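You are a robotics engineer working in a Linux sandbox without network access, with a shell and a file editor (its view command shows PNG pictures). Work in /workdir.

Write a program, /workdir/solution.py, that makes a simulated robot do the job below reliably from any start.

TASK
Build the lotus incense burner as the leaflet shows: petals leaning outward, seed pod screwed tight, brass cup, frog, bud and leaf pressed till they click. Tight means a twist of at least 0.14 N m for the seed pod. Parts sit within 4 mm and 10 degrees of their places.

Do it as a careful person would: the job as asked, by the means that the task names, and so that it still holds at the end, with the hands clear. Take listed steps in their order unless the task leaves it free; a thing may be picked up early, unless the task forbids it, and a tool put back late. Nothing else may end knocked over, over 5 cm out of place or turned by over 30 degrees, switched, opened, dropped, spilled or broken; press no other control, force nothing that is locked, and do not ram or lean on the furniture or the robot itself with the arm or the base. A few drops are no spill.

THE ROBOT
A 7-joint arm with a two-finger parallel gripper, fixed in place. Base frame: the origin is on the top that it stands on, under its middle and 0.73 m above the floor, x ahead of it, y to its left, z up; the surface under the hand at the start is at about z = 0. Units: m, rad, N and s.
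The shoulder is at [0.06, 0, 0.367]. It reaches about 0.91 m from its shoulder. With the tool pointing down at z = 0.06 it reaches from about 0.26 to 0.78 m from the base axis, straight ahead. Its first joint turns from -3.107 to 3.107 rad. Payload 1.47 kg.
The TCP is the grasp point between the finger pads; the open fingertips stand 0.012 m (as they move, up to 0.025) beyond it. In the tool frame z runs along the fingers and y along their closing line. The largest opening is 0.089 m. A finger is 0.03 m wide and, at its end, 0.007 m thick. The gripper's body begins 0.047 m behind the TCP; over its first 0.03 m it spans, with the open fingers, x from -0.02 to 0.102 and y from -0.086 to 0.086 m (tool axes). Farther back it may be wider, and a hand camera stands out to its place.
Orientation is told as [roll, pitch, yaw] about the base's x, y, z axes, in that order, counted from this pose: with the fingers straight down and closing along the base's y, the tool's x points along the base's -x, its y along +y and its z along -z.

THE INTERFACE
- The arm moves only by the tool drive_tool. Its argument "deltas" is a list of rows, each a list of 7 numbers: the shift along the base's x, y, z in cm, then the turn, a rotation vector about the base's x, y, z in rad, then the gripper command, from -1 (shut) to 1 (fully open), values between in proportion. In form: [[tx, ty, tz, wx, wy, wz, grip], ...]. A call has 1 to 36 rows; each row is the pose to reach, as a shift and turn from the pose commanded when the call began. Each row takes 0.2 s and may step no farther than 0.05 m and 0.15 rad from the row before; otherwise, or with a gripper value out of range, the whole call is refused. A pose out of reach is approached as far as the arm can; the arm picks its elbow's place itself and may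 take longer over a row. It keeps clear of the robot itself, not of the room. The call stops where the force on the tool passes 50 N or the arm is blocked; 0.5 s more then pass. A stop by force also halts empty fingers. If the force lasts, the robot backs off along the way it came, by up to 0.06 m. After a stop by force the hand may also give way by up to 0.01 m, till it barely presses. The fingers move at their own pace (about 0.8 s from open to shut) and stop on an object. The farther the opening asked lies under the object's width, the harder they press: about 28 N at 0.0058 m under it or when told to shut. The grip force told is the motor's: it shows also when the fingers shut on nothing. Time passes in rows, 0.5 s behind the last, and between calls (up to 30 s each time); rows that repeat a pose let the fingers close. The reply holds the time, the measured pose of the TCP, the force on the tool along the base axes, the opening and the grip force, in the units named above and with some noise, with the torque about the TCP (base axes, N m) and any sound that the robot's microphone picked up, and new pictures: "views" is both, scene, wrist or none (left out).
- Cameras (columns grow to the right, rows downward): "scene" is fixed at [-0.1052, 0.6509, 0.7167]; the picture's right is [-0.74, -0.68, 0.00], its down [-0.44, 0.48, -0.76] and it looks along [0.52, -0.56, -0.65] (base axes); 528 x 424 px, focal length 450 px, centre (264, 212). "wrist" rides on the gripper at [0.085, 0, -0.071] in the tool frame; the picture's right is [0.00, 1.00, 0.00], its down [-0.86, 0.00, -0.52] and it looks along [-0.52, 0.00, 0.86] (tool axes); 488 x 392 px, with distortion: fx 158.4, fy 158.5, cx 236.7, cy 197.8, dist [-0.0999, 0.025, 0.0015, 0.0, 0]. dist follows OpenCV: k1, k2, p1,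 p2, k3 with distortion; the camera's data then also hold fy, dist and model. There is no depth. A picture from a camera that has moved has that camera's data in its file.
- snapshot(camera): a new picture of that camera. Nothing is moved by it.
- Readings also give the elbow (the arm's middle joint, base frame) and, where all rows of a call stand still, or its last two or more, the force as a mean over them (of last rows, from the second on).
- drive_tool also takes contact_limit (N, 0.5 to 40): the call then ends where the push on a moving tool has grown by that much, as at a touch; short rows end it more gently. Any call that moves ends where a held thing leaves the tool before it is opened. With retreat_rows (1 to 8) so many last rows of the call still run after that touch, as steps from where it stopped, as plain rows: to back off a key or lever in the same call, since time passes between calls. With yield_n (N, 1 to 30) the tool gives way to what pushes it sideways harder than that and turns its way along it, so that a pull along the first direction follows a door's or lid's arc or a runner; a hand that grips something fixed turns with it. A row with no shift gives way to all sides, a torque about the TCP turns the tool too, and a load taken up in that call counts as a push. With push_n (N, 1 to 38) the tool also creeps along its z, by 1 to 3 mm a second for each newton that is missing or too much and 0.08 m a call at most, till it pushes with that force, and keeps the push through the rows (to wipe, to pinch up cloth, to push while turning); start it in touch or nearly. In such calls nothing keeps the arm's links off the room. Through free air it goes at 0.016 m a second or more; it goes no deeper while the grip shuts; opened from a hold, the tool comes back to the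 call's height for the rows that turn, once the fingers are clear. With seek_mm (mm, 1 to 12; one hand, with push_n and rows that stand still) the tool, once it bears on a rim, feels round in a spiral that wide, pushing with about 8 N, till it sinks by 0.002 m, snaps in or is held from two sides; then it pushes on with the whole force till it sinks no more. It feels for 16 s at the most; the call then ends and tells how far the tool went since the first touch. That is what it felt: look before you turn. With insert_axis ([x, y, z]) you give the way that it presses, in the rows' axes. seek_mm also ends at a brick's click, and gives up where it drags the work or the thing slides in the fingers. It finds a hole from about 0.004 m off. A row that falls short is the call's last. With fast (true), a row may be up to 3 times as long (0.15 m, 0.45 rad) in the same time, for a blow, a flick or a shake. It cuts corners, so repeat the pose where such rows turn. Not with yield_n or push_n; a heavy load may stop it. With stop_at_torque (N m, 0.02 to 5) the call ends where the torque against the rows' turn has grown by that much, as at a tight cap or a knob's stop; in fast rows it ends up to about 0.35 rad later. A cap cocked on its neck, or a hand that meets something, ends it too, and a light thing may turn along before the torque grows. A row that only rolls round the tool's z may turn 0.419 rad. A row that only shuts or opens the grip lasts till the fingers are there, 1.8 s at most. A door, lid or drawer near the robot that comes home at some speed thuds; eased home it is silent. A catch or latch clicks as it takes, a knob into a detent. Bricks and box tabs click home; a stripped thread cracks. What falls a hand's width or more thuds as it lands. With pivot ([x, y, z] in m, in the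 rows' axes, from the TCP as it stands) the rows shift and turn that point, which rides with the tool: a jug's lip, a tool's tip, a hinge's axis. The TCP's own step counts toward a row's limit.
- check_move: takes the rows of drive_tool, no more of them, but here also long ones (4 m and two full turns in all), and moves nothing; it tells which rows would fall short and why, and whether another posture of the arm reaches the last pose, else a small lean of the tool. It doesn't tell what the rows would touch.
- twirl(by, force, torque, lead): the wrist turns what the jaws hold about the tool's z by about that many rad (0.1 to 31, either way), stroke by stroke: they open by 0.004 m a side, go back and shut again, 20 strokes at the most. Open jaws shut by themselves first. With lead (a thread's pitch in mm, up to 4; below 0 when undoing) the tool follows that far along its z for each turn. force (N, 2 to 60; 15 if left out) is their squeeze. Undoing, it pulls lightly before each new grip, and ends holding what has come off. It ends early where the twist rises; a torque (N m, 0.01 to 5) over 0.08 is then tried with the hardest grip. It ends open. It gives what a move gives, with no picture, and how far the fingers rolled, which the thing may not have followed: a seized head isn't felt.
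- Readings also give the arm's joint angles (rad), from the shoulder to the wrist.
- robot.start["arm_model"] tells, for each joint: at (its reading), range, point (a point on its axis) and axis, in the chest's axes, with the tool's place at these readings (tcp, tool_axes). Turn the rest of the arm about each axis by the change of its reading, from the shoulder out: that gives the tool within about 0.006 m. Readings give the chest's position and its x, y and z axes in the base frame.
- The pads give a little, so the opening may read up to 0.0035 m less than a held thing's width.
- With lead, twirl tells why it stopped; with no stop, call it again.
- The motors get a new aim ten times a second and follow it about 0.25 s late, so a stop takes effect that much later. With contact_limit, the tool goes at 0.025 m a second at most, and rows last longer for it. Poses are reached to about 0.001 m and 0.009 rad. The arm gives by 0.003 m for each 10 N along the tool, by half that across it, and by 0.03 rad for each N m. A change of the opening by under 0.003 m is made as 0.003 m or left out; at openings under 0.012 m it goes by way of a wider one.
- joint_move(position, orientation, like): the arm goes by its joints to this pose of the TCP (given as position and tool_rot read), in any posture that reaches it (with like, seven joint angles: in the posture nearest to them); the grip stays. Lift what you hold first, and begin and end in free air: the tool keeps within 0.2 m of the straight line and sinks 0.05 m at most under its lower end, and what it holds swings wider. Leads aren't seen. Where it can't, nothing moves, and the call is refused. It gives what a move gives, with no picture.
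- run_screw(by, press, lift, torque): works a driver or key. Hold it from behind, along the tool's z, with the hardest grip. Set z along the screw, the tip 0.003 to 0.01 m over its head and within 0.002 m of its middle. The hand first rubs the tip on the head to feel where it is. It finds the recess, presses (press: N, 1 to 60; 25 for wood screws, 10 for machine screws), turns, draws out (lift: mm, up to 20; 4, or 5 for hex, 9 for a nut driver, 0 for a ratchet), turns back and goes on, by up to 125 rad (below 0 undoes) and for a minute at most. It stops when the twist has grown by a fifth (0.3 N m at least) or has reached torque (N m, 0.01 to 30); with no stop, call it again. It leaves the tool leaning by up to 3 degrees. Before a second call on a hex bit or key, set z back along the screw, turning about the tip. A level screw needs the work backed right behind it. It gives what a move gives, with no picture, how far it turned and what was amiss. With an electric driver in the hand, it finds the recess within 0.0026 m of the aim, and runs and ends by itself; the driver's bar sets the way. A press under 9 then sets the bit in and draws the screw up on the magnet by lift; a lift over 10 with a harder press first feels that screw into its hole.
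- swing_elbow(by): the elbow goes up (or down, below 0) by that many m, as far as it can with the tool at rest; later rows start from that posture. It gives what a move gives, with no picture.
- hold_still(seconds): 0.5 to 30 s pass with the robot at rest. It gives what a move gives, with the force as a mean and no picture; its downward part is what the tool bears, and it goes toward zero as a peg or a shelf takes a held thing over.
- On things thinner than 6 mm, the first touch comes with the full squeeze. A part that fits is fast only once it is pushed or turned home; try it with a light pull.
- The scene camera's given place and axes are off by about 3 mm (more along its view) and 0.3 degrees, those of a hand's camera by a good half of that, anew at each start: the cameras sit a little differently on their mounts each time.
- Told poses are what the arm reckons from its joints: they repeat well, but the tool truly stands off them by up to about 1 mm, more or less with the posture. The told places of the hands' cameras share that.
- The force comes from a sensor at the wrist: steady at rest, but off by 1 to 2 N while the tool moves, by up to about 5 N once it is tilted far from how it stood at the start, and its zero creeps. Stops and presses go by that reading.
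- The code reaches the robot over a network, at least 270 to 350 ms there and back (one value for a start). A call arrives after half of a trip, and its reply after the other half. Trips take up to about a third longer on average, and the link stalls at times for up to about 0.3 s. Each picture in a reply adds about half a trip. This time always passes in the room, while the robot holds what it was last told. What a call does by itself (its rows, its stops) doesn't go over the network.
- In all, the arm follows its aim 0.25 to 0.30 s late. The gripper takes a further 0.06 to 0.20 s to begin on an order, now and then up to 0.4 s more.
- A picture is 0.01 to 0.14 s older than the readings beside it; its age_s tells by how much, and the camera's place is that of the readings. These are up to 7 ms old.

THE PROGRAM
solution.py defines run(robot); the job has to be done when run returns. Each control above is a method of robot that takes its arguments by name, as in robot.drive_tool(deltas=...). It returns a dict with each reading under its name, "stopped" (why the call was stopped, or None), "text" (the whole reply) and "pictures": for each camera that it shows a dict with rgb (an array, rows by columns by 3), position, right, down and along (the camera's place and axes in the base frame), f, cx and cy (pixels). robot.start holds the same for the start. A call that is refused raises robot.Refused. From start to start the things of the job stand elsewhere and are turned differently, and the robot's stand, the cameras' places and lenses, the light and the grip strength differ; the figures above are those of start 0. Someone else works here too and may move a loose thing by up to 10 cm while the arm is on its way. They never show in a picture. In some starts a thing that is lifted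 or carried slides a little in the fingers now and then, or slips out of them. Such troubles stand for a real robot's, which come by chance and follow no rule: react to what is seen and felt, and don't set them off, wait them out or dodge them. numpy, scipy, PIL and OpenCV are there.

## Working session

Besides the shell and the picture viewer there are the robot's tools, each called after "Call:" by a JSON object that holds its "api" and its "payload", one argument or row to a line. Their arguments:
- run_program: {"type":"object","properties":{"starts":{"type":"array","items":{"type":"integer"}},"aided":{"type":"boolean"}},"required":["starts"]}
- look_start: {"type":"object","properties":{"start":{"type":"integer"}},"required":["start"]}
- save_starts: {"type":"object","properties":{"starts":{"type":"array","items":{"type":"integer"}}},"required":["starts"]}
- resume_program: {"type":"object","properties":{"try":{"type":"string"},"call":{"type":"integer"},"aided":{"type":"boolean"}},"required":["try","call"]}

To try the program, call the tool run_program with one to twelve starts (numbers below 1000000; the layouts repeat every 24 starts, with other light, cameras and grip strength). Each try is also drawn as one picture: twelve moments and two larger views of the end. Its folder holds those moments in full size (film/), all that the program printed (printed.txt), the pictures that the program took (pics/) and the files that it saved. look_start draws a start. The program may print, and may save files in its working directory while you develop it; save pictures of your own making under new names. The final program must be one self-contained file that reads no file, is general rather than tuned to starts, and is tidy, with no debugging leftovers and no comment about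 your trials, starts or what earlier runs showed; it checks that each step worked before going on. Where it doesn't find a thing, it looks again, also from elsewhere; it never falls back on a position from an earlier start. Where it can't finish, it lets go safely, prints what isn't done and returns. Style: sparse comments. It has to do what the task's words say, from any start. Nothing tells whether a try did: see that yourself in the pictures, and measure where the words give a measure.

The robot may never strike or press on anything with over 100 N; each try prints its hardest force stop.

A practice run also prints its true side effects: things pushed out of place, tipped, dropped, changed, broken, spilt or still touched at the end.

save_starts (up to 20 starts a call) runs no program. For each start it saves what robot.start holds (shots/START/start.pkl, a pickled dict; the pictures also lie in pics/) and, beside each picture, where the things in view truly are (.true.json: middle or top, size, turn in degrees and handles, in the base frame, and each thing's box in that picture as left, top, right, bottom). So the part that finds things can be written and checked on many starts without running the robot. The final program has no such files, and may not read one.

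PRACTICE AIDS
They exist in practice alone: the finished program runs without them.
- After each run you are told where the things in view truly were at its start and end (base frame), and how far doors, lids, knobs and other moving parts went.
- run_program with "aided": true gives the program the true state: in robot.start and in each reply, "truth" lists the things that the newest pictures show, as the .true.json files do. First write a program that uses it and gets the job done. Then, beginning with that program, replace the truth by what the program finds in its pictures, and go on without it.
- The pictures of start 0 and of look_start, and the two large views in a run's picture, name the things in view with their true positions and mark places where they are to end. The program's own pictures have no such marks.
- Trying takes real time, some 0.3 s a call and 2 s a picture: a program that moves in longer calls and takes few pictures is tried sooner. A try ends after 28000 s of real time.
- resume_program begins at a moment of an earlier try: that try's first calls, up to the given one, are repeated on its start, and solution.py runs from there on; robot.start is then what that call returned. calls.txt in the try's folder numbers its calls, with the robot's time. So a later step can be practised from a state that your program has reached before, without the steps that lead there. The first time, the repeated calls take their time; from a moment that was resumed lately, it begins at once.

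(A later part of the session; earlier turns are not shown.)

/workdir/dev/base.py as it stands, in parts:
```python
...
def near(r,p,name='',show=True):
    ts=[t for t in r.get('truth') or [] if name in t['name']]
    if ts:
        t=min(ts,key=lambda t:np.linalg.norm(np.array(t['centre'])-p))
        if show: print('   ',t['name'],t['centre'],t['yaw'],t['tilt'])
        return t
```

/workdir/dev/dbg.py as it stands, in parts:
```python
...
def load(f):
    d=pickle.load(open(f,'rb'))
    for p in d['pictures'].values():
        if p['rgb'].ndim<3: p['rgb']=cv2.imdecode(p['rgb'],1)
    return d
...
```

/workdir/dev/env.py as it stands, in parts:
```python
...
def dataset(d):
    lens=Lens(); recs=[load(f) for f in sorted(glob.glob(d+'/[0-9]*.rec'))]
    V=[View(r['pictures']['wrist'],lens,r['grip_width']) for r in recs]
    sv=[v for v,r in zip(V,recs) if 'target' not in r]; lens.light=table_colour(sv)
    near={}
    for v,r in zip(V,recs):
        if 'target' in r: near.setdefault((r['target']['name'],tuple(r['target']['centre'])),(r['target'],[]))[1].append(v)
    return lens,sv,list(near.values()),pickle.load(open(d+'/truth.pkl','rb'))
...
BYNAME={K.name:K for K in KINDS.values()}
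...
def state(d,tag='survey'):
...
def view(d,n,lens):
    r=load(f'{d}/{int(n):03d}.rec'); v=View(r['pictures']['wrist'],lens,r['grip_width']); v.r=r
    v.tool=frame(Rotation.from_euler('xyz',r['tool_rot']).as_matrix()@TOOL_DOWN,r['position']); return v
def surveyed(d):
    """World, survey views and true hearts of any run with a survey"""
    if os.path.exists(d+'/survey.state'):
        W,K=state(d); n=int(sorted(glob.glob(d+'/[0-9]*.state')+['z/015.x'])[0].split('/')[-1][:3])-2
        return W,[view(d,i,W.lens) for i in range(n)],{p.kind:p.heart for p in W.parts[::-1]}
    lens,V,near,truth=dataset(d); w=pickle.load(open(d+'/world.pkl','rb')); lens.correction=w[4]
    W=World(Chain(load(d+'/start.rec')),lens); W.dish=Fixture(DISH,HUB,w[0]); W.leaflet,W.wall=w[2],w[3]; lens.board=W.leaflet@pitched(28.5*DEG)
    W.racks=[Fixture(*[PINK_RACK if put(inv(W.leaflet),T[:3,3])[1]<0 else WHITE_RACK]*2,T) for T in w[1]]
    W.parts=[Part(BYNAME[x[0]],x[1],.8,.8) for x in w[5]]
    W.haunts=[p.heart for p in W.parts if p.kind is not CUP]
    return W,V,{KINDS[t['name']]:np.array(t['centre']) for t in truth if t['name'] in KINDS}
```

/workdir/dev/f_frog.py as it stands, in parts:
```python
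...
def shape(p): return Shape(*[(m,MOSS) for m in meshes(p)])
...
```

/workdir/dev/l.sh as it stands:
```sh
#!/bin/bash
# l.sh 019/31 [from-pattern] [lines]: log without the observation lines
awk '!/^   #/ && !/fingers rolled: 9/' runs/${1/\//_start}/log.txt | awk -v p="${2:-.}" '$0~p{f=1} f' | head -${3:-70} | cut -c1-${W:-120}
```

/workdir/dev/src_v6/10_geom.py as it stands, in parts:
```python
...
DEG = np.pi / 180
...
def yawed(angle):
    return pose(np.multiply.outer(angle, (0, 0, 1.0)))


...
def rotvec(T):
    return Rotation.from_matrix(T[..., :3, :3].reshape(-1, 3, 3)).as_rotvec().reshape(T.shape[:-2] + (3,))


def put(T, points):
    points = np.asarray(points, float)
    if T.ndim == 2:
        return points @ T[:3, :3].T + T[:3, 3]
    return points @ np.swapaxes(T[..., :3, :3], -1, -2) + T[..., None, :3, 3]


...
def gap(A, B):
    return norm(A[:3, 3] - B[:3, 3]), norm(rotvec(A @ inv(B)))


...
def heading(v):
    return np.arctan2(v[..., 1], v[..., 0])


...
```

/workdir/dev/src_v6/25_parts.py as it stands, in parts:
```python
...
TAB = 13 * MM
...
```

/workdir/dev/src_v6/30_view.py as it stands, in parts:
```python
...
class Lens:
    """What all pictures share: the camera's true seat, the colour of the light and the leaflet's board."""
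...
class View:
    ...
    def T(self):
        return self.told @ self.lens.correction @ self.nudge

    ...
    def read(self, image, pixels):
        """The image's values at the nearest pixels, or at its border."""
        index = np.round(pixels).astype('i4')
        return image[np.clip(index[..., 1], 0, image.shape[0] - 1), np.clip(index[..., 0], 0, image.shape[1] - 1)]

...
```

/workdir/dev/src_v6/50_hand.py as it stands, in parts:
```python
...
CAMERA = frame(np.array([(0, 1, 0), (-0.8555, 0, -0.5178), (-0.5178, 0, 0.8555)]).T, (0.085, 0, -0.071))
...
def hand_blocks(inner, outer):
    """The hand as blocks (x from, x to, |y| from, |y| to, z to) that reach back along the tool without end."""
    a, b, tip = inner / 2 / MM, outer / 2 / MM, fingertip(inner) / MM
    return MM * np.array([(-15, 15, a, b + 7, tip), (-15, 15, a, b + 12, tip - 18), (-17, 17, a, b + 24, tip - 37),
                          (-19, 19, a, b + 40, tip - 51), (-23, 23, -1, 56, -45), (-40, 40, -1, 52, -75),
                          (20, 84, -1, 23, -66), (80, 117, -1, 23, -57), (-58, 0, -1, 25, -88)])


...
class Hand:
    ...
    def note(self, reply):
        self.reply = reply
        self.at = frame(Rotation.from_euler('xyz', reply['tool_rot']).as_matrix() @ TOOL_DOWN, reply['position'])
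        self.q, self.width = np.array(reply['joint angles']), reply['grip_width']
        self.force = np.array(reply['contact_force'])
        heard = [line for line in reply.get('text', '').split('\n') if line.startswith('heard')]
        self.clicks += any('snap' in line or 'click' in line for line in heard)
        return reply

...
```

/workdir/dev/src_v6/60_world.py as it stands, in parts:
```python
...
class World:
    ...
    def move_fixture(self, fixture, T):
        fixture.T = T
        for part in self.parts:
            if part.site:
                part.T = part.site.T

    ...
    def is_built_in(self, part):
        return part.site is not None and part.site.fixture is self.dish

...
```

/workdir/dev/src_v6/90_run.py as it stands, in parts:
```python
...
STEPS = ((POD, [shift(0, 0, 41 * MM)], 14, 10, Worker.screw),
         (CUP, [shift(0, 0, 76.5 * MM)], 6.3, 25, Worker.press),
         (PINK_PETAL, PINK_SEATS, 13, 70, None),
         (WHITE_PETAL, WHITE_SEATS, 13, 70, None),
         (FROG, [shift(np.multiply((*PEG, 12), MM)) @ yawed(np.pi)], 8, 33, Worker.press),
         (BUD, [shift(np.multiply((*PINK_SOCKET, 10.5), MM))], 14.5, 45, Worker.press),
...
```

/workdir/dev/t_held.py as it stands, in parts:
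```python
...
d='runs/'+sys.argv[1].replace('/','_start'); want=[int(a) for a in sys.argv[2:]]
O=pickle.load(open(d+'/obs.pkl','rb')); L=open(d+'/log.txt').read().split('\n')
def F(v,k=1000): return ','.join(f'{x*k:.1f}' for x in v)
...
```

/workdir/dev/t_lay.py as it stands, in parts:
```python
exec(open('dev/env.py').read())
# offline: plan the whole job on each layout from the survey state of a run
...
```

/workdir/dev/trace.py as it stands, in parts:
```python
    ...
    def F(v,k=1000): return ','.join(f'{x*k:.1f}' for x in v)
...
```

```bash
cd /workdir; export OMP_NUM_THREADS=1; cat > dev/near.py <<'E'
exec(open('dev/env.py').read())
# near.py RUN/START n.. : model distances of hand blocks and held part to what is built
for a in sys.argv[1:]:
    if '/' in a: d='runs/'+a.replace('/','_start'); O=pickle.load(open(d+'/obs.pkl','rb')); tags=sorted(int(f[-9:-6]) for f in glob.glob(d+'/[0-9]*.state')); continue
    n=int(a); W,K=state(d,f'{max(t for t in tags if t<=n+1):03d}'); v=view(d,n,W.lens); tool=v.told@inv(CAMERA); w=v.r['grip_width']
    if n in O:
        S=O[n][2]; seats=[s for row in STEPS if row[0].name==O[n][0] for s in row[1]]; seat=min(seats,key=lambda s:norm((W.dish.T@s)[:3,3]-S[:3,3])); 
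        if norm((W.dish.T@seat)[:3,3]-S[:3,3])<.01: W.move_fixture(W.dish,S@inv(seat))
    out=[]
    for p in W.parts:
        P=put(inv(tool),put(p.T,p.kind.shape.points)); P[:,1]=abs(P[:,1]); B=hand_blocks(w,w)
        D=np.array([norm(P-np.clip(P,(b[0],b[2],-.2),(b[1],b[3],b[4])),axis=1) for b in B]); k,i=np.unravel_index(D.argmin(),D.shape)
        if D.min()<.008 and (W.is_built_in(p) or n not in O or p.kind.name!=O[n][0]): out.append(f'{p.kind.name[:4]} b{k} {D.min()*1000:.1f} at {(P[i]*1000).astype(int)}')
        if n in O and W.is_built_in(p):
            e=cKDTree(put(p.T,p.kind.shape.points)).query(put(O[n][1],BYNAME[O[n][0]].shape.points))[0].min()
            if e<.005: out.append(f'[{p.kind.name[:4]} held {e*1000:.1f}]')
    print(n,v.r['contact_force'],v.r['torque'],'; '.join(out))
E
python dev/near.py 030/72 177 182 196 206 220 273 274 278 279 280 292 030/75 107 108 109 110 111 112 145 146 148 149 413 414 415 416 030/77 219 221 283 284; sed -n '/#105 /,/#120 /p' runs/030_start75/log.txt | cut -c1-90
```

```text
177 [0.7, -0.5, 0.0] [0.06, 0.13, 0.01] pink b0 7.9 at [22 20  1]; pink b0 6.9 at [21 20 -1]
182 [1.0, -0.2, 0.4] [0.08, 0.07, 0.01] pink b2 7.3 at [ 24  23 -11]; pink b2 5.4 at [ 22  22 -12]
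196 [0.6, -0.3, 0.7] [0.07, 0.1, -0.03] pink b2 6.1 at [ 22  21 -11]
206 [-0.1, -1.2, 1.2] [0.04, 0.1, 0.01] pink b2 6.4 at [ 23  21 -11]
220 [-1.5, -2.6, 2.5] [0.02, 0.15, -0.01] pink b2 7.7 at [ 24  21 -10]; pink b2 6.7 at [ 23  21 -11]
273 [0.1, -0.3, 0.9] [0.11, 0.03, 0.02] pink b0 7.0 at [21 20  1]; pink b0 6.4 at [21 21  1]
274 [0.2, -1.1, -0.5] [0.16, 0.06, 0.02] pink b2 7.7 at [ 24  22 -10]; pink b2 7.3 at [ 24  22 -12]
278 [-2.4, -3.9, 4.8] [0.13, 0.01, -0.03] 
279 [-2.3, -2.7, -0.6] [0.04, 0.06, -0.01] 
280 [-2.3, -2.5, -1.0] [0.01, 0.11, 0.0] pink b2 7.5 at [ 23  22 -10]
292 [-3.7, -3.8, 6.3] [0.12, -0.06, 0.01] pink b2 6.6 at [ 23  21 -12]; pink b2 6.2 at [ 23  21 -13]
107 [-0.2, -0.2, 0.0] [0.03, -0.02, 0.0] seed b0 4.5 at [18 14 25]
108 [-0.5, -0.4, 0.6] [0.02, 0.01, 0.0] seed b0 5.3 at [18 12 22]
109 [-0.4, -0.3, 0.6] [0.02, 0.0, -0.01] seed b0 5.4 at [18 12 22]
110 [-1.6, -3.3, 4.5] [-0.04, 0.08, 0.0] seed b0 5.9 at [19 12 22]
111 [-0.1, -0.3, 0.0] [0.04, -0.01, -0.01] seed b0 3.7 at [17 13 25]
112 [0.1, -0.6, 0.0] [0.01, -0.02, 0.0] seed b0 5.9 at [19 12 22]
145 [0.1, -0.2, 0.1] [0.03, 0.02, 0.01] seed b0 5.4 at [18 12 25]
146 [0.0, -0.4, 0.6] [0.04, 0.02, 0.01] seed b0 6.0 at [19 12 23]
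148 [0.1, -0.3, 0.0] [0.05, 0.02, 0.01] seed b0 5.7 at [19 12 24]
149 [-0.4, -0.4, 1.1] [0.04, 0.04, 0.01] seed b0 5.5 at [19 12 21]
413 [0.4, -0.9, -0.2] [0.15, 0.05, 0.02] pink b0 7.0 at [21 20 19]; pink b0 7.2 at [22 20 19]
414 [0.4, -0.9, -0.2] [0.15, 0.05, 0.02] 
415 [0.5, -0.6, -0.1] [0.12, 0.05, 0.01] 
416 [0.2, -0.6, 0.7] [0.09, 0.03, -0.07] 
219 [0.1, 0.1, 0.7] [-0.03, 0.07, 0.0] 
221 [0.1, -0.1, -1.0] [0.01, 0.04, 0.1] pink b2 7.7 at [ 24  20 -13]
283 [-0.3, -0.3, 0.5] [0.05, -0.03, -0.01] 
284 [-0.4, -0.4, 1.0] [0.05, -0.03, 0.0] 
   #105 h80.7 0.4,0.2 r 0.5,-0.9,-0.2 s76 f95 F 0,-0,-0 
   #106 h34.5 -0.3,-0.2 r -0.1,1.0,0.3 s75 f94 F -0,-0,0 
   #107 h16.6 -1.1,-0.7 r -0.2,0.4,0.2 s92 f93 F -0,-0,0 
   #108 h9.8 0.7,-0.4 r -0.3,-1.2,-0.3 s79 f92 F -0,-0,1 L3
   #109 h9.8 0.7,-0.5 r -0.3,-1.2,-0.3 s78 f92 F -0,-0,1 L5
   #110 h9.7 1.3,-0.6 r -0.4,0.3,-1.4 s74 f92 F -2,-3,4 L9
   #111 h13.7 -0.5,0.8 r 0.2,0.8,-1.4 s85 f93 F -0,-0,0 
   #112 h10.0 1.3,-0.3 r 0.1,-0.8,0.2 s77 f93 F 0,-1,0 L3
   #113 h10.0 1.4,-0.3 r 0.0,-1.0,0.2 s79 f92 F 0,-1,0 L5
   #114 h9.8 1.4,-0.5 r -0.4,-1.0,-1.1 s75 f90 F -0,-0,1 L9
   #115 h16.2 1.8,-0.4 r -0.4,-1.6,-1.0 s78 f92 F 0,-0,-0 
   #116 h12.0 0.0,-0.3 r 0.2,0.4,0.2 s69 f92 F -0,-0,1 L3
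   #117 h12.0 0.1,-0.3 r 0.1,0.5,0.2 s73 f92 F -0,-0,1 L5
   #118 h16.3 -0.2,-0.8 r 0.2,0.3,0.3 s79 f91 F -0,-0,0 
   #119 h12.1 -0.9,0.7 r -0.2,0.4,-0.3 s69 f93 F -0,-0,0 L3
   #120 h12.2 -1.0,0.8 r -0.1,0.7,-0.3 s75 f93 F -0,-0,1 L5
```

```bash
cd /workdir; export OMP_NUM_THREADS=1; cat > dev/track.py <<'E'
exec(open('dev/env.py').read())
# track.py RUN/START n.. : site and in-hand estimates against the first n, in the site's axes
for a in sys.argv[1:]:
    if '/' in a: d='runs/'+a.replace('/','_start'); O=pickle.load(open(d+'/obs.pkl','rb')); S0=H0=None; continue
    n=int(a); v=view(d,n,Lens()); tool=v.told@inv(CAMERA); name,T,S=O[n]
    if S0 is None or gap(S0,S)[0]>.01: S0=S; print('site',S[:3,3]*1000,heading(S[:3,0])/DEG,rotvec(yawed(-heading(S[:3,0]))@S)/DEG)
    H=inv(tool)@T; H0=H if H0 is None else H0; A=inv(S0)@S; B=inv(H0)@H; F=S[:3,:3].T@v.r['contact_force']; M=S[:3,:3].T@v.r['torque']
    low=(0,0,-TAB*('petal' in name))
    print(n,'site',A[:3,3]*1000,rotvec(A)/DEG,'held',(put(B,low)-low)*1000,rotvec(B)/DEG,'F',F.round(1),M.round(2))
E
python dev/track.py 030/72 175 176 177 178 182 196 201 203 204 205 206 208 222 232 237 238 030/72 271 272 273 274 276 278 279 281 292 295 298 030/75 105 106 107 108 110 116 143 145 146 | sed 's/  */ /g'; grep -B4 "#105 " runs/030_start75/log.txt
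```

```text
site [249.66 63.65 26.83] 142.00194604429328 [-0.01 -0.08 -0. ]
175 site [ 0. -0. 0.] [ 0. -0. -0.] held [-0. 0. -0.] [-0. 0. 0.] F [-1. -0. -0.1] [ 0.02 -0.16 0.01]
176 site [0.31 0.08 0.33] [ 0.04 -0.03 0.02] held [ 0.28 -0.19 -0.02] [-0.15 -0.36 -0.01] F [-1. -0. 0.4] [ 0.02 -0.16 0.01]
177 site [0.14 0.05 0.49] [ 0.09 -0.02 0.02] held [-0.28 -0.65 0.01] [-0.44 0.31 0.02] F [-0.9 -0. 0. ] [ 0.03 -0.14 0.01]
178 site [0.27 0.22 0.55] [ 0.14 -0.02 0.01] held [-0.28 -0.65 0.01] [-0.44 0.31 0.02] F [-0.7 -0.1 0.2] [ 0.02 -0.12 0.01]
182 site [0.08 0.05 0.7 ] [ 0.23 0.02 -0.01] held [-0.28 -0.65 0.01] [-0.44 0.31 0.02] F [-0.9 -0.5 0.4] [-0.02 -0.1 0.01]
196 site [0.47 0.13 0.68] [0.32 0.19 0.05] held [-0.28 -0.65 0.01] [-0.44 0.31 0.02] F [-0.7 -0.1 0.7] [ 0.01 -0.12 -0.03]
201 site [ 0.35 -0.01 0.53] [ 0.35 0.23 -0.01] held [-0.26 -0.43 0.04] [-0.43 0.29 0.18] F [-1.2 0.2 -0. ] [-0.02 -0.19 0.01]
site [248.33 9.24 27.11] -146.05796253066976 [ 0.22 -0.36 0. ]
203 site [-0. 0. 0.] [0. 0. 0.] held [-1.21 0.29 0.58] [ 0.36 1.93 -0.25] F [-0.2 0.9 0.1] [-0.15 -0.07 0.01]
204 site [-0.06 0.09 0.64] [-0.03 0.01 0.09] held [-0.81 0.03 -0.01] [ 0.14 1.04 -0.24] F [-0.1 0.9 0.6] [-0.15 -0.04 0.01]
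205 site [0.01 0.05 0.63] [-0.06 0.04 0.13] held [-0.28 -0.65 0.01] [-0.44 0.31 0.02] F [-0. 0.5 0.3] [-0.09 -0.02 0.01]
206 site [0. 0.19 0.78] [-0.11 0.06 0.12] held [-0.28 -0.65 0.01] [-0.44 0.31 0.02] F [0.8 0.9 1.2] [-0.09 -0.06 0.01]
208 site [0.11 0.16 0.64] [-0.16 0.11 0.15] held [-0.28 -0.65 0.01] [-0.44 0.31 0.02] F [2.6 1.3 2.4] [-0.11 -0.11 -0.01]
222 site [0.1 0.27 0.38] [-0.34 0.41 0.19] held [-0.28 -0.65 0.01] [-0.44 0.31 0.02] F [0.2 0.6 0.4] [-0.11 -0.05 0.01]
232 site [0.03 0.13 0.1 ] [-0.35 0.54 0.15] held [-0.28 -0.65 0.01] [-0.44 0.31 0.02] F [-0.2 0.5 0.5] [-0.07 -0.05 0.01]
237 site [ 0.26 -0.01 0.03] [-0.38 0.59 0.13] held [-8.67 1.44 4.51] [ 1.72 15.61 1.21] F [0.3 0.9 0.2] [-0.13 0.02 0.02]
238 site [-0.18 0.4 0.27] [-0.39 0.6 0.06] held [-8.76 1.36 4.62] [ 1.58 15.79 1.36] F [0.1 0.3 1.2] [-0.1 -0.02 -0. ]
site [248.18 9.77 26.95] -146.01238098025166 [-0.17 -0.01 -0. ]
271 site [0. 0. 0.] [-0. 0. -0.] held [-0. 0. 0.] [-0. 0. -0.] F [ 0.5 0.5 -0.3] [-0.09 0.05 0.02]
272 site [0.1 0.2 0.49] [-0.02 0. 0.04] held [ 0. 0.09 -0.04] [ 0.13 0. -0.07] F [0.6 0.8 0. ] [-0.13 0.06 0.01]
273 site [0.34 0.41 0.33] [-0.03 0.01 0.1 ] held [-0.07 -0.27 0.09] [-0.37 0.17 0.3 ] F [0.1 0.3 0.9] [-0.11 0.04 0.02]
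274 site [0.19 0.36 0.36] [-0.05 0.03 0.1 ] held [-0.64 -0.4 -0.19] [-0.55 0.82 0.46] F [ 0.5 1. -0.5] [-0.17 0.04 0.02]
276 site [0.19 0.21 0.41] [-0.06 0.07 0.13] held [-1.03 -0.42 -0.35] [-0.55 1.29 0.46] F [0.9 1.2 0.3] [-0.14 0.13 0.01]
278 site [0.17 0.4 0.43] [-0.04 0.13 0.08] held [-1.03 -0.42 -0.35] [-0.55 1.29 0.46] F [4.2 1.9 4.8] [-0.11 0.06 -0.03]
279 site [0.24 0.17 0.33] [-0.06 0.14 0.09] held [-1.03 -0.42 -0.35] [-0.55 1.29 0.46] F [ 3.4 0.9 -0.6] [-0.07 -0.03 -0.01]
281 site [0.05 0.21 0.51] [-0.05 0.16 0.1 ] held [-1.03 -0.42 -0.35] [-0.55 1.29 0.46] F [4.2 1.2 2. ] [-0.09 -0. -0.01]
292 site [-0.18 0.19 0.16] [-0.08 0.26 0.12] held [-1.66 -0.56 -0.59] [-0.7 2.04 0.57] F [5.2 1. 6.3] [-0.07 0.12 0.01]
295 site [0.06 0.36 0.37] [-0.09 0.28 0.12] held [-1.57 -0.6 -0.56] [-0.74 1.94 0.6 ] F [0.8 0.6 0.2] [-0.12 0.08 -0. ]
298 site [-0.18 0.37 0.22] [-0.09 0.32 0.12] held [-1.03 -0.42 -0.35] [-0.55 1.29 0.46] F [4.7 1.8 3.9] [-0.1 0.07 -0.03]
site [286.48 52.94 40.78] -33.62818897530007 [-0.13 0.01 0. ]
105 site [ 0. -0. 0.] [0. 0. 0.] held [0. 0. 0.] [-0. 0. -0.] F [ 0.1 -0.2 -0.1] [0.03 0.03 0. ]
106 site [-0.18 0.01 0.45] [-0.03 -0. -0.01] held [-0.52 -0.12 0.01] [-0.14 0.69 0.04] F [-0.2 -0.2 -0. ] [ 0.04 -0.02 -0.01]
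107 site [-0.18 0.47 0.57] [-0.07 -0. 0. ] held [-0.73 -0.34 -0.04] [-0.52 0.88 0.02] F [-0.1 -0.3 -0. ] [ 0.04 -0. 0. ]
108 site [0.04 0.42 0.67] [-0.08 -0.01 0.02] held [ 0. -0.41 -0. ] [-0.55 -0.01 -0.04] F [-0.2 -0.6 0.6] [0.01 0.02 0. ]
110 site [-0.04 0.5 0.67] [-0.11 -0. 0.04] held [-0.5 -0.43 0.33] [-0.6 1.17 0.07] F [ 0.5 -3.7 4.5] [-0.08 0.04 0. ]
116 site [-0.17 0.55 0.67] [-0.18 0.05 0. ] held [-0.07 -0.34 0.31] [-0.54 0.57 0.04] F [ 0.1 -0.4 0.6] [0.02 0.01 0.01]
143 site [-0.23 0.36 -0.1 ] [-0.21 0.03 0.04] held [-3.02 0.22 0.88] [0.18 4.47 0.38] F [ 0.1 -0.2 -0. ] [0.03 0.02 0. ]
145 site [-0.34 0.7 0.57] [-0.21 0.02 0.05] held [-4.37 -0.23 1.08] [-0.41 6.46 0.52] F [ 0.2 -0.1 0.1] [0.01 0.03 0.01]
146 site [-0.34 0.63 0.58] [-0.2 0.01 0.01] held [-4.5 -0.23 1.17] [-0.39 6.75 0.52] F [ 0.2 -0.3 0.6] [0.02 0.04 0.01]
#100 c256 t639 pink petal 179,-252,20 t1 y-6 m0.86 v2
  plan 0.8 dish 286,53,41 t0 y-34 lean 19 18 pad 4,-0,17  in 0s
  held #103 w33.5 s0.83 3.6,-0.1,17.4 2,2,-7
  replan 0.6 dish 286,53,41 t0 y-34 lean None 16 pad 3,-0,17  in 0s
   #105 h80.7 0.4,0.2 r 0.5,-0.9,-0.2 s76 f95 F 0,-0,-0 
```

```bash
cd /workdir; W=105 dev/l.sh 030/75 'TICK pink' 125
```

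```text
TICK pink petal #61 c156 t412
#64 c163 t426 pink petal 483,-164,7 t69 y34 m0.87 v2
  plan 5.8 rack 248,-151,20 t0 y-180 lean 3 66 pad 4,-0,21  out 3s
! #67 c174 advance the fingers closed to 22 mm, not on the pink petal
#70 c182 t467 pink petal 483,-163,7 t69 y36 m0.86 v2
#72 c187 t474 pink petal 400,-132,7 t69 y-13 m0.81 v2
  plan 5.2 rack 178,-253,20 t0 y0 lean 3 66 pad 0,0,21  out 3s
  held #75 w34.6 s0.76 0.7,0.2,22.2 0,0,1
! #76 c203 advance the pink petal slipped out
  found #79 228,-166,23 t113 y57 m0.80
#82 c215 t534 pink petal 228,-166,23 t113 y60 m0.83 v2
  plan 24.4 spot 220,-263,24 t113 y100 lean 43 43 pad -11,-0,22 tab out 14s
#84 c221 t560 pink petal 405,-247,10 t52 y-173 m0.80 v2
  plan 6.8 rack 178,-253,20 t0 y0 lean 26 78 pad -11,0,21  out 3s
  held #87 w33.5 s0.83 -11.6,-0.4,20.9 3,-0,1
  seated #99 s0.79 m0.74/0.86 1.0,0.4,1.2 r -0.4,1.0,-6.0
#100 c256 t639 pink petal 179,-252,20 t1 y-6 m0.86 v2
  plan 0.8 dish 286,53,41 t0 y-34 lean 19 18 pad 4,-0,17  in 0s
  held #103 w33.5 s0.83 3.6,-0.1,17.4 2,2,-7
  replan 0.6 dish 286,53,41 t0 y-34 lean None 16 pad 3,-0,17  in 0s
! #141 c318 advance the pink petal does not go in
  replan 2.3 dish 287,54,41 t0 y-34 lean None 11 pad 4,0,18  in 3s
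! #178 c369 advance the pink petal slipped out
  found #181 295,3,14 t112 y-11 m0.75
#184 c380 t890 pink petal 295,3,14 t113 y-13 m0.78 v2
! no plan 0s
#186 c384 t900 pink petal 67,-279,7 t68 y2 m0.88 v2
  plan 5.2 rack 178,-253,20 t0 y0 lean 44 24 pad -11,0,20  in 2s
  held #189 w33.5 s0.87 -11.0,-0.6,18.5 -0,2,-1
  seated #198 s0.76 m0.73/0.86 0.7,0.2,1.4 r -0.1,1.6,-5.8
#199 c414 t971 pink petal 179,-251,20 t1 y-6 m0.86 v2
  plan 1.3 dish 240,66,42 t0 y-178 lean 7 6 pad 11,0,19  in 0s
  held #202 w33.5 s0.88 10.8,0.3,19.3 2,1,-5
  seated #208 s0.81 m0.68/0.86 0.8,-0.1,3.2 r -0.8,3.5,-1.3
TICK pink petal #208 c440 t1030
#211 c449 t1049 pink petal 483,-163,7 t69 y36 m0.84 v2
  plan 9.1 rack 178,-252,20 t0 y-0 lean 3 72 pad -0,0,20  out 17s
#213 c453 t1074 pink petal 229,-166,23 t112 y57 m0.82 v2
  plan 10.0 spot 220,-228,68 t130 y60 lean 44 74 pad 10,0,23 tab in 16s
#215 c457 t1099 pink petal 296,3,14 t113 y-13 m0.78 v2
! no plan 0s
! drag -8,-29,0
    press 3 312.6,-1.8,20.6 F -0,-0,1
! #218 forgot pink petal 288,-24,14 t112 y-16
! #218 c470 advance the pink petal is not where it was
#221 c476 t1144 pink petal 295,1,14 t114 y-12 m0.77 v2
! no plan 0s
! drag -8,-29,0
    press 3 311.9,-2.9,20.6 F -0,-1,0
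#225 c489 t1175 pink petal 294,0,20 t72 y-11 m0.57 v2
  plan 9.4 rack 178,-252,20 t0 y-0 lean 42 30 pad -10,-0,21  in 9s
  confirm #225 0.9,-1.4,-4.1
  confirm #226 0.1,-0.1,-2.8
  confirm #227 -0.1,0.2,-1.4
  held #228 w33.1 s0.76 -11.9,-0.4,23.3 5,2,-3
  replan 6.8 rack 178,-252,20 t0 y-0 lean None 32 pad -12,-0,23  in 2s
! #240 c518 advance the pink petal slipped out
  found #243 172,-256,23 t112 y19 m0.83
#246 c529 t1274 pink petal 172,-255,23 t112 y19 m0.83 v2
  plan 11.5 spot 309,-343,48 t130 y180 lean 44 74 pad 11,-0,21 tab in 14s
  held #249 w11.9 s0.97 11.0,0.3,21.6 0,3,-1
#255 c558 t1348 pink petal 280,-337,7 t69 y-14 m0.83 v2
  plan 5.3 rack 178,-251,21 t0 y180 lean 39 30 pad 11,-0,21  out 3s
  held #258 w33.8 s0.58 10.9,0.2,21.5 -2,-2,0
  seated #266 s0.84 m0.90/0.90 0.2,0.1,-0.0 r -0.0,3.3,1.1
#267 c587 t1412 pink petal 177,-252,20 t3 y-179 m0.90 v2
  plan 0.6 dish 286,54,41 t0 y-33 lean 21 18 pad -4,0,17  out 0s
  confirm #267 0.3,0.1,1.0
  held #270 w33.1 s0.94 -4.0,-0.2,16.8 0,1,1
  seated #276 s0.78 m0.79/0.90 -0.1,0.2,0.6 r -0.1,3.2,-0.8
TICK pink petal #276 c609 t1460
#279 c616 t1473 pink petal 483,-164,7 t69 y38 m0.84 v2
  plan 9.9 rack 177,-252,20 t0 y-0 lean 3 72 pad -4,0,20  out 18s
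#281 c621 t1501 pink petal 228,-166,23 t112 y55 m0.83 v2
  plan 11.7 spot 220,-228,68 t130 y60 lean 44 74 pad 10,-0,21 tab in 16s
! #283 c630 advance the pink petal has moved
#286 c637 t1552 pink petal 229,-166,23 t112 y57 m0.83 v2
#288 c643 t1564 pink petal 483,-164,7 t69 y38 m0.84 v2
  plan 9.9 rack 177,-252,20 t0 y-0 lean 3 72 pad -4,0,20  out 17s
#290 c647 t1590 pink petal 229,-166,24 t112 y55 m0.82 v2
  plan 14.0 spot 220,-228,68 t130 y60 lean 44 74 pad 10,-0,21 tab in 19s
! #292 c656 advance the pink petal has moved
#295 c663 t1645 pink petal 228,-166,24 t113 y60 m0.81 v2
#297 c667 t1656 pink petal 483,-163,7 t69 y38 m0.89 v2
  plan 9.7 rack 177,-252,20 t0 y-0 lean 3 72 pad -0,-0,21  out 17s
#299 c672 t1684 pink petal 228,-166,24 t113 y61 m0.83 v2
  plan 15.4 spot 296,-140,68 t130 y-140 lean 43 74 pad 11,0,21 tab in 20s
  held #302 w11.9 s0.80 11.1,-0.9,21.7 1,-1,1
#308 c700 t1766 pink petal 283,-148,27 t69 y39 m0.87 v2
  plan 5.1 rack 248,-150,20 t0 y180 lean 45 24 pad -11,-0,20  in 3s
  held #311 w33.5 s0.74 -10.9,-0.3,19.2 0,-2,1
  seated #343 s0.73 m0.84/0.84 -0.2,0.1,0.1 r 2.0,2.4,0.8
#344 c761 t1894 pink petal 247,-152,20 t3 y-179 m0.84 v2
  plan 2.3 dish 258,43,41 t0 y-106 lean 10 12 pad -11,-0,20  out 3s
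  held #347 w33.8 s0.84 -11.1,-0.1,19.7 -2,-0,-0
  seated #353 s0.82 m0.82/0.84 -0.3,0.0,0.1 r -0.6,5.7,-0.4
TICK pink petal #353 c782 t1942
#356 c787 t1952 pink petal 483,-163,8 t69 y39 m0.89 v2
  plan 9.6 rack 178,-255,20 t0 y0 lean 3 72 pad 0,0,20  out 19s
  held #359 w33.5 s0.81 0.1,0.5,20.4 0,1,0
! #359 c799 advance no free way for the arm
  replan 8.6 rack 247,-152,20 t0 y-180 lean None 72 pad 0,0,20  out 10s
! #360 c802 advance no free way for the arm
  replan 8.5 rack 178,-255,20 t0 y0 lean None 71 pad 0,0,21  out 10s
  seated #369 s0.77 m0.74/0.86 0.9,0.7,1.7 r -0.6,0.9,-5.4
#370 c823 t2068 pink petal 178,-254,21 t1 y-5 m0.86 v2
  plan 2.9 dish 285,83,41 t0 y38 lean 25 24 pad 11,0,20  in 3s
  held #373 w33.5 s0.75 10.8,-0.1,19.2 1,0,-3
  seated #379 s0.88 m0.83/0.86 0.9,0.3,2.2 r 0.7,3.6,-0.6
TICK pink petal #379 c846 t2122
#382 c851 t2133 white petal 294,216,25 t45 y109 m0.89 v2
  plan 3.5 rack 192,410,20 t0 y4 lean 2 42 pad 4,0,20  out 2s
  held #385 w43.6 s0.82 3.9,-0.2,14.4 0,1,-2
  replan 5.9 spot 450,-150,13 t40 y-80 lean None 13 pad 4,-0,14  out 4s
! #386 c864 advance no free way for the arm
  replan 7.5 spot 469,-154,13 t40 y-120 lean None 13 pad 4,-0,15  out 4s
#393 c885 t2221 white petal 469,-153,10 t49 y-122 m0.87 v2
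#395 c892 t2236 white petal 45,423,10 t50 y80 m0.90 v2
  plan 2.1 rack 192,410,20 t0 y4 lean 14 36 pad 4,0,18  out 2s
  held #398 w44.6 s0.73 3.6,-0.1,17.9 -0,0,-1
  seated #406 s0.87 m0.85/0.85 0.4,0.8,1.3 r 0.6,0.7,-1.0
#407 c920 t2295 white petal 193,411,21 t1 y3 m0.85 v2
  plan -0.6 dish 229,39,27 t0 y-142 lean 7 6 pad 0,-0,16  in 0s
  held #410 w45.4 s0.68 0.0,-0.3,16.1 -0,0,-0
! #410 c940 advance the robot refuses (it found no way there; nothing moved)
```

```bash
cd /workdir; cat dev/e_jump.py | cut -c1-220; python dev/ins.py 030 'rack|cup|cone|bud|leaf|pod' | cut -c1-110
```

```text
def run(robot):
    hand = Hand(robot); C = hand.chain; space = Space(C); R = np.random.default_rng(5); data = []
    def jump(q, depth=0):
        T = C.forward(np.array([q]))[0][0]; q0 = hand.q.copy()
        try: hand.jump(T, np.array(q)); ok = 'ok'
        except Setback as e: ok = str(e)
        data.append((q0, np.array(q), ok, hand.q.copy(), depth))
        if ok != 'ok' and depth < 4:
            jump((q0 + q) / 2, depth + 1); jump(q, depth + 1)
    jump(np.array([0.3, -0.09, 0.3, 2.2, -0.8, 0.1, -0.43]))
    jump(np.array([0.2, -0.1, 0, 1.8, 0, 1.2, 0])); n = 0
    while n < 120:
        q = np.clip(hand.q * 0.6 + np.array([0, 0, 0, 2.2, 0, 0.6, 0]) * 0.4 + R.normal(0, (0.6, 0.35, 0.9, 0.5, 0.9, 0.6, 1.2)), C.low + 0.15, C.high - 0.15)
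        path = np.linspace(hand.q, q, 12); P = C.forward(path)[0][:, :3, 3]
        if space.travel_room(path, 0.089, np.zeros((0, 3))).min() < 0.02 or P[:, 2].min() < 0.32 or norm(P[:, :2], axis=1).max() > 0.64 or len(hand.legs(hand.q, q)) > 1: 
            n += 0.002; continue
        jump(q); n += 1
    pickle.dump(data, open('jumps.pkl', 'wb'))
    for k in range(5): print(k, sum(x[4] == k for x in data), sum(x[4] == k and x[2] != 'ok' for x in data))
72 #39 brass d out l15 -0,-0,23 n5 F1 s85 f90 h 1 > 1.4 0.4,-0.1 
73 #38 brass d out l8 -0,-0,23 n5 F1 s74 f93 h 1 > 0.7 0.3,-0.1 
74 #39 brass d out l7 0,-0,23 n5 F1 s72 f88 h 1 > 0.6 0.1,-0.2 
75 #38 brass d out l23 8,0,23 n5 F1 s71 f88 h 3 > 0.3 -0.1,-0.1 
76 #38 brass d out l0 0,-0,22 n5 F1 s79 f94 h -0 > -0.0 -0.2,-0.2 
77 #38 brass d out l0 0,-0,22 n6 F2 s58 f90 h 4 > 0.5 0.1,-0.6 
77 #447 bud d in l44 -1,1,22 n5 F1 s41 f46 h  > -5.6 0.4,0.2 t bud 396,126,5 t0 y-2
77 #474 bud d in l45 -8,0,19 n5 F0 s48 f31 h 1 > 0.7 -0.3,-0.4 
74 #356 bud d out l0 0,-0,14 n5 F1 s76 f86 h 2 > 1.8 1.4,-0.8 
76 #480 bud d out l0 -0,-0,14 n7 F1 s81 f86 h 15 2 > 1.4 0.1,-1.1 
77 #365 bud d out l8 -0,1,15 n5 F2 s55 f64 h  > -4.4 1.1,0.6 
74 #388 incen d in l8 0,0,23 n13 F1 s81 f89 h 9 8 7 8 0 > 0.4 2.0,0.9 TICK
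76 #547 incen d out l0 0,-0,23 n5 F0 s94 f93 h 1 > 1.2 0.3,-0.3 TICK
74 #372 leaf d out l15 -8,0,16 n5 F1 s85 f86 h 2 > 1.7 0.9,0.4 
76 #507 leaf d out l23 -8,-0,14 n6 F1 s54 f86 h 6 > 6.0 -5.5,-5.9 af 356,328,16 t8 y-176
76 #531 leaf d out l30 0,0,11 n5 F1 s76 f78 h 1 > 0.9 2.0,2.0 
77 #499 leaf d out l30 -0,-0,11 n5 F1 s72 f89 h 1 > 0.6 1.9,1.6 
72 #100 pink  r in l6 -11,0,19 n6 F1 s92 f91 h 5 > 1.0 -0.0,-0.5 
72 #151 pink  r in l18 -11,-0,17 n5 F1 s90 f94 h 1 > 0.9 0.2,0.3 
73 #63 pink  r in l18 -11,0,19 n5 F1 s83 f93 h 1 > 0.6 0.2,-0.3 
73 #99 pink  r in l24 -11,0,20 n5 F1 s79 f94 h 1 > 0.4 0.2,-0.3 
73 #123 pink  r in l24 -11,0,20 n7 F1 s82 f96 h 6 > 0.6 0.3,-0.0 
74 #114 pink  r in l6 -11,0,17 n5 F0 s94 f91 h 1 > 0.8 0.1,-0.1 
74 #167 pink  r in l6 -11,0,17 n7 F0 s91 f92 h 11 > 0.5 0.7,-0.2 
74 #206 pink  r in l6 -11,0,17 n5 F0 s93 f94 h 10 > 1.2 0.0,-0.0 
75 #190 pink  r in l24 -11,0,20 n6 F1 s75 f90 h 7 > 0.5 -0.7,-0.6 
75 #230 pink  r in l32 -12,-0,23 n10 F2 s74 f86 h 12 11 > 8.3 1.0,0.2 pink petal slipped out
75 #312 pink  r in l24 -11,-0,20 n29 F1 s70 f92 h 12 12 12 12 12 12 12 12 12 10 > 0.4 1.7,-0.7 
76 #77 pink  r in l24 -11,-0,20 n5 F0 s91 f94 h 1 > 0.8 0.4,0.2 
76 #105 pink  r in l12 -11,0,19 n5 F1 s86 f92 h 1 > 1.1 0.1,-0.4 
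76 #146 pink  r in l24 -11,-0,19 n23 F1 s89 f75 h 17 17 17 16 16 16 16 16 16 15 > 17.2 1.3,0.4 k petal does no
76 #228 pink  r in l18 -11,0,19 n31 F2 s83 f90 h 14 14 12 12 14 12 13 11 13 11 > 1.2 2.0,-0.3 
77 #92 pink  r in l24 -11,0,20 n5 F0 s76 f93 h 1 > 1.5 -0.7,-0.0 
77 #155 pink  r in l12 -11,0,19 n5 F0 s85 f91 h 1 > 1.0 0.2,-0.0 
77 #192 pink  r in l12 -11,-0,19 n6 F0 s84 f90 h 4 > 2.6 -0.0,0.0 
72 #67 pink  r out l66 4,-0,21 n5 F1 s90 f95 h 2 > 1.5 0.2,0.0 
72 #125 pink  r out l66 -0,-0,20 n5 F1 s86 f95 h 1 > 1.0 0.4,-0.7 
73 #158 pink  r out l24 11,-0,21 n5 F1 s85 f96 h 10 > 0.1 -1.1,-0.1 
74 #55 pink  r out l66 -0,0,20 n5 F0 s80 f97 h 0 > 0.3 0.2,-0.5 
74 #79 pink  r out l66 0,-0,20 n5 F1 s81 f95 h 2 > 1.2 0.9,0.0 
75 #88 pink  r out l78 -11,0,21 n9 F1 s87 f94 h 12 4 > 1.6 0.5,-0.6 
75 #259 pink  r out l30 11,-0,21 n5 F0 s74 f95 h 10 > 0.0 -0.8,0.3 
75 #362 pink  r out l71 0,0,21 n5 F0 s81 f94 h 11 > 0.8 0.9,0.4 
76 #185 pink  r out l66 -8,-0,20 n15 F2 s84 f76 h 8 7 5 > 5.0 -1.6,-0.2 
77 #64 pink  r out l66 0,-0,20 n5 F0 s84 f92 h 1 > 1.1 0.8,-0.0 
77 #120 pink  r out l60 -0,0,20 n5 F0 s71 f93 h 1 > 1.2 -0.3,-0.2 
72 #20 seed  d out l8 0,0,16 n5 F1 s80 f92 h 5 > 4.6 -0.2,0.2 
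73 #19 seed  d out l8 -0,0,13 n5 F2 s80 f91 h 4 > 4.3 -0.8,-0.1 
74 #20 seed  d out l8 -0,0,13 n5 F1 s80 f88 h 5 > 4.7 -0.0,0.1 
75 #19 seed  d out l8 -0,-0,13 n5 F1 s78 f88 h 4 > 4.5 -1.0,-0.2 
76 #19 seed  d out l8 0,0,13 n5 F1 s80 f93 h 5 > 4.8 -0.1,-0.2 
77 #19 seed  d out l8 0,0,13 n5 F1 s78 f91 h 4 > 4.4 -0.3,-0.3 
72 #259 white r in l0 -10,0,18 n5 F0 s83 f90 h 1 > 0.9 -0.2,0.1 
72 #308 white r in l36 10,0,19 n15 F1 s88 f87 h 14 14 15 15 15 2 > 2.2 -1.7,-1.2 
73 #256 white r in l10 -6,0,18 n5 F1 s88 f94 h 1 > 0.8 0.3,-0.1 
74 #277 white r in l18 -7,0,20 n5 F0 s79 f88 h 1 > 0.9 -0.2,-0.1 
75 #497 white r in l24 -7,0,18 n5 F1 s54 f89 h 10 > 0.7 0.4,0.3 
76 #317 white r in l0 -11,0,13 n5 F1 s90 f89 h 2 > 2.0 -1.4,0.2 
76 #342 white r in l23 -10,-0,17 n5 F0 s86 f94 h  > -0.2 0.6,-0.2 
77 #232 white r in l1 -16,1,18 n5 F1 s72 f91 h 1 > 1.2 -0.1,0.2 
72 #354 white r out l43 -0,0,16 n5 F0 s86 f95 h 1 > 0.7 -0.2,-0.2 
73 #182 white r out l48 -0,0,18 n5 F1 s84 f95 h -0 > -0.1 0.0,-0.6 
73 #206 white r out l48 10,-0,20 n6 F1 s74 f95 h 6 > 0.6 0.5,-0.8 
73 #280 white r out l42 4,-0,19 n5 F0 s87 f96 h -0 > -0.3 0.1,0.3 
75 #399 white r out l36 4,0,18 n5 F1 s67 f92 h 0 > 0.2 -0.4,-0.1 
75 #427 white r out l42 4,0,18 n8 F0 s74 f90 h 11 1 > 1.0 0.7,-0.0 
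75 #448 white r out l19 -11,-0,17 n5 F1 s73 f91 h 2 > 2.6 0.2,0.4 
75 #583 white r out l48 0,0,16 n7 F1 s79 f92 h 12 > 0.8 0.7,0.3 
76 #290 white r out l54 0,-0,18 n6 F1 s82 f98 h 10 > 0.5 0.6,-0.5 
76 #372 white r out l60 -4,0,18 n6 F2 s77 f95 h 10 > 1.2 0.1,0.5 
77 #268 white r out l54 0,0,18 n6 F1 s63 f94 h 10 > 1.4 -0.2,0.4 
```

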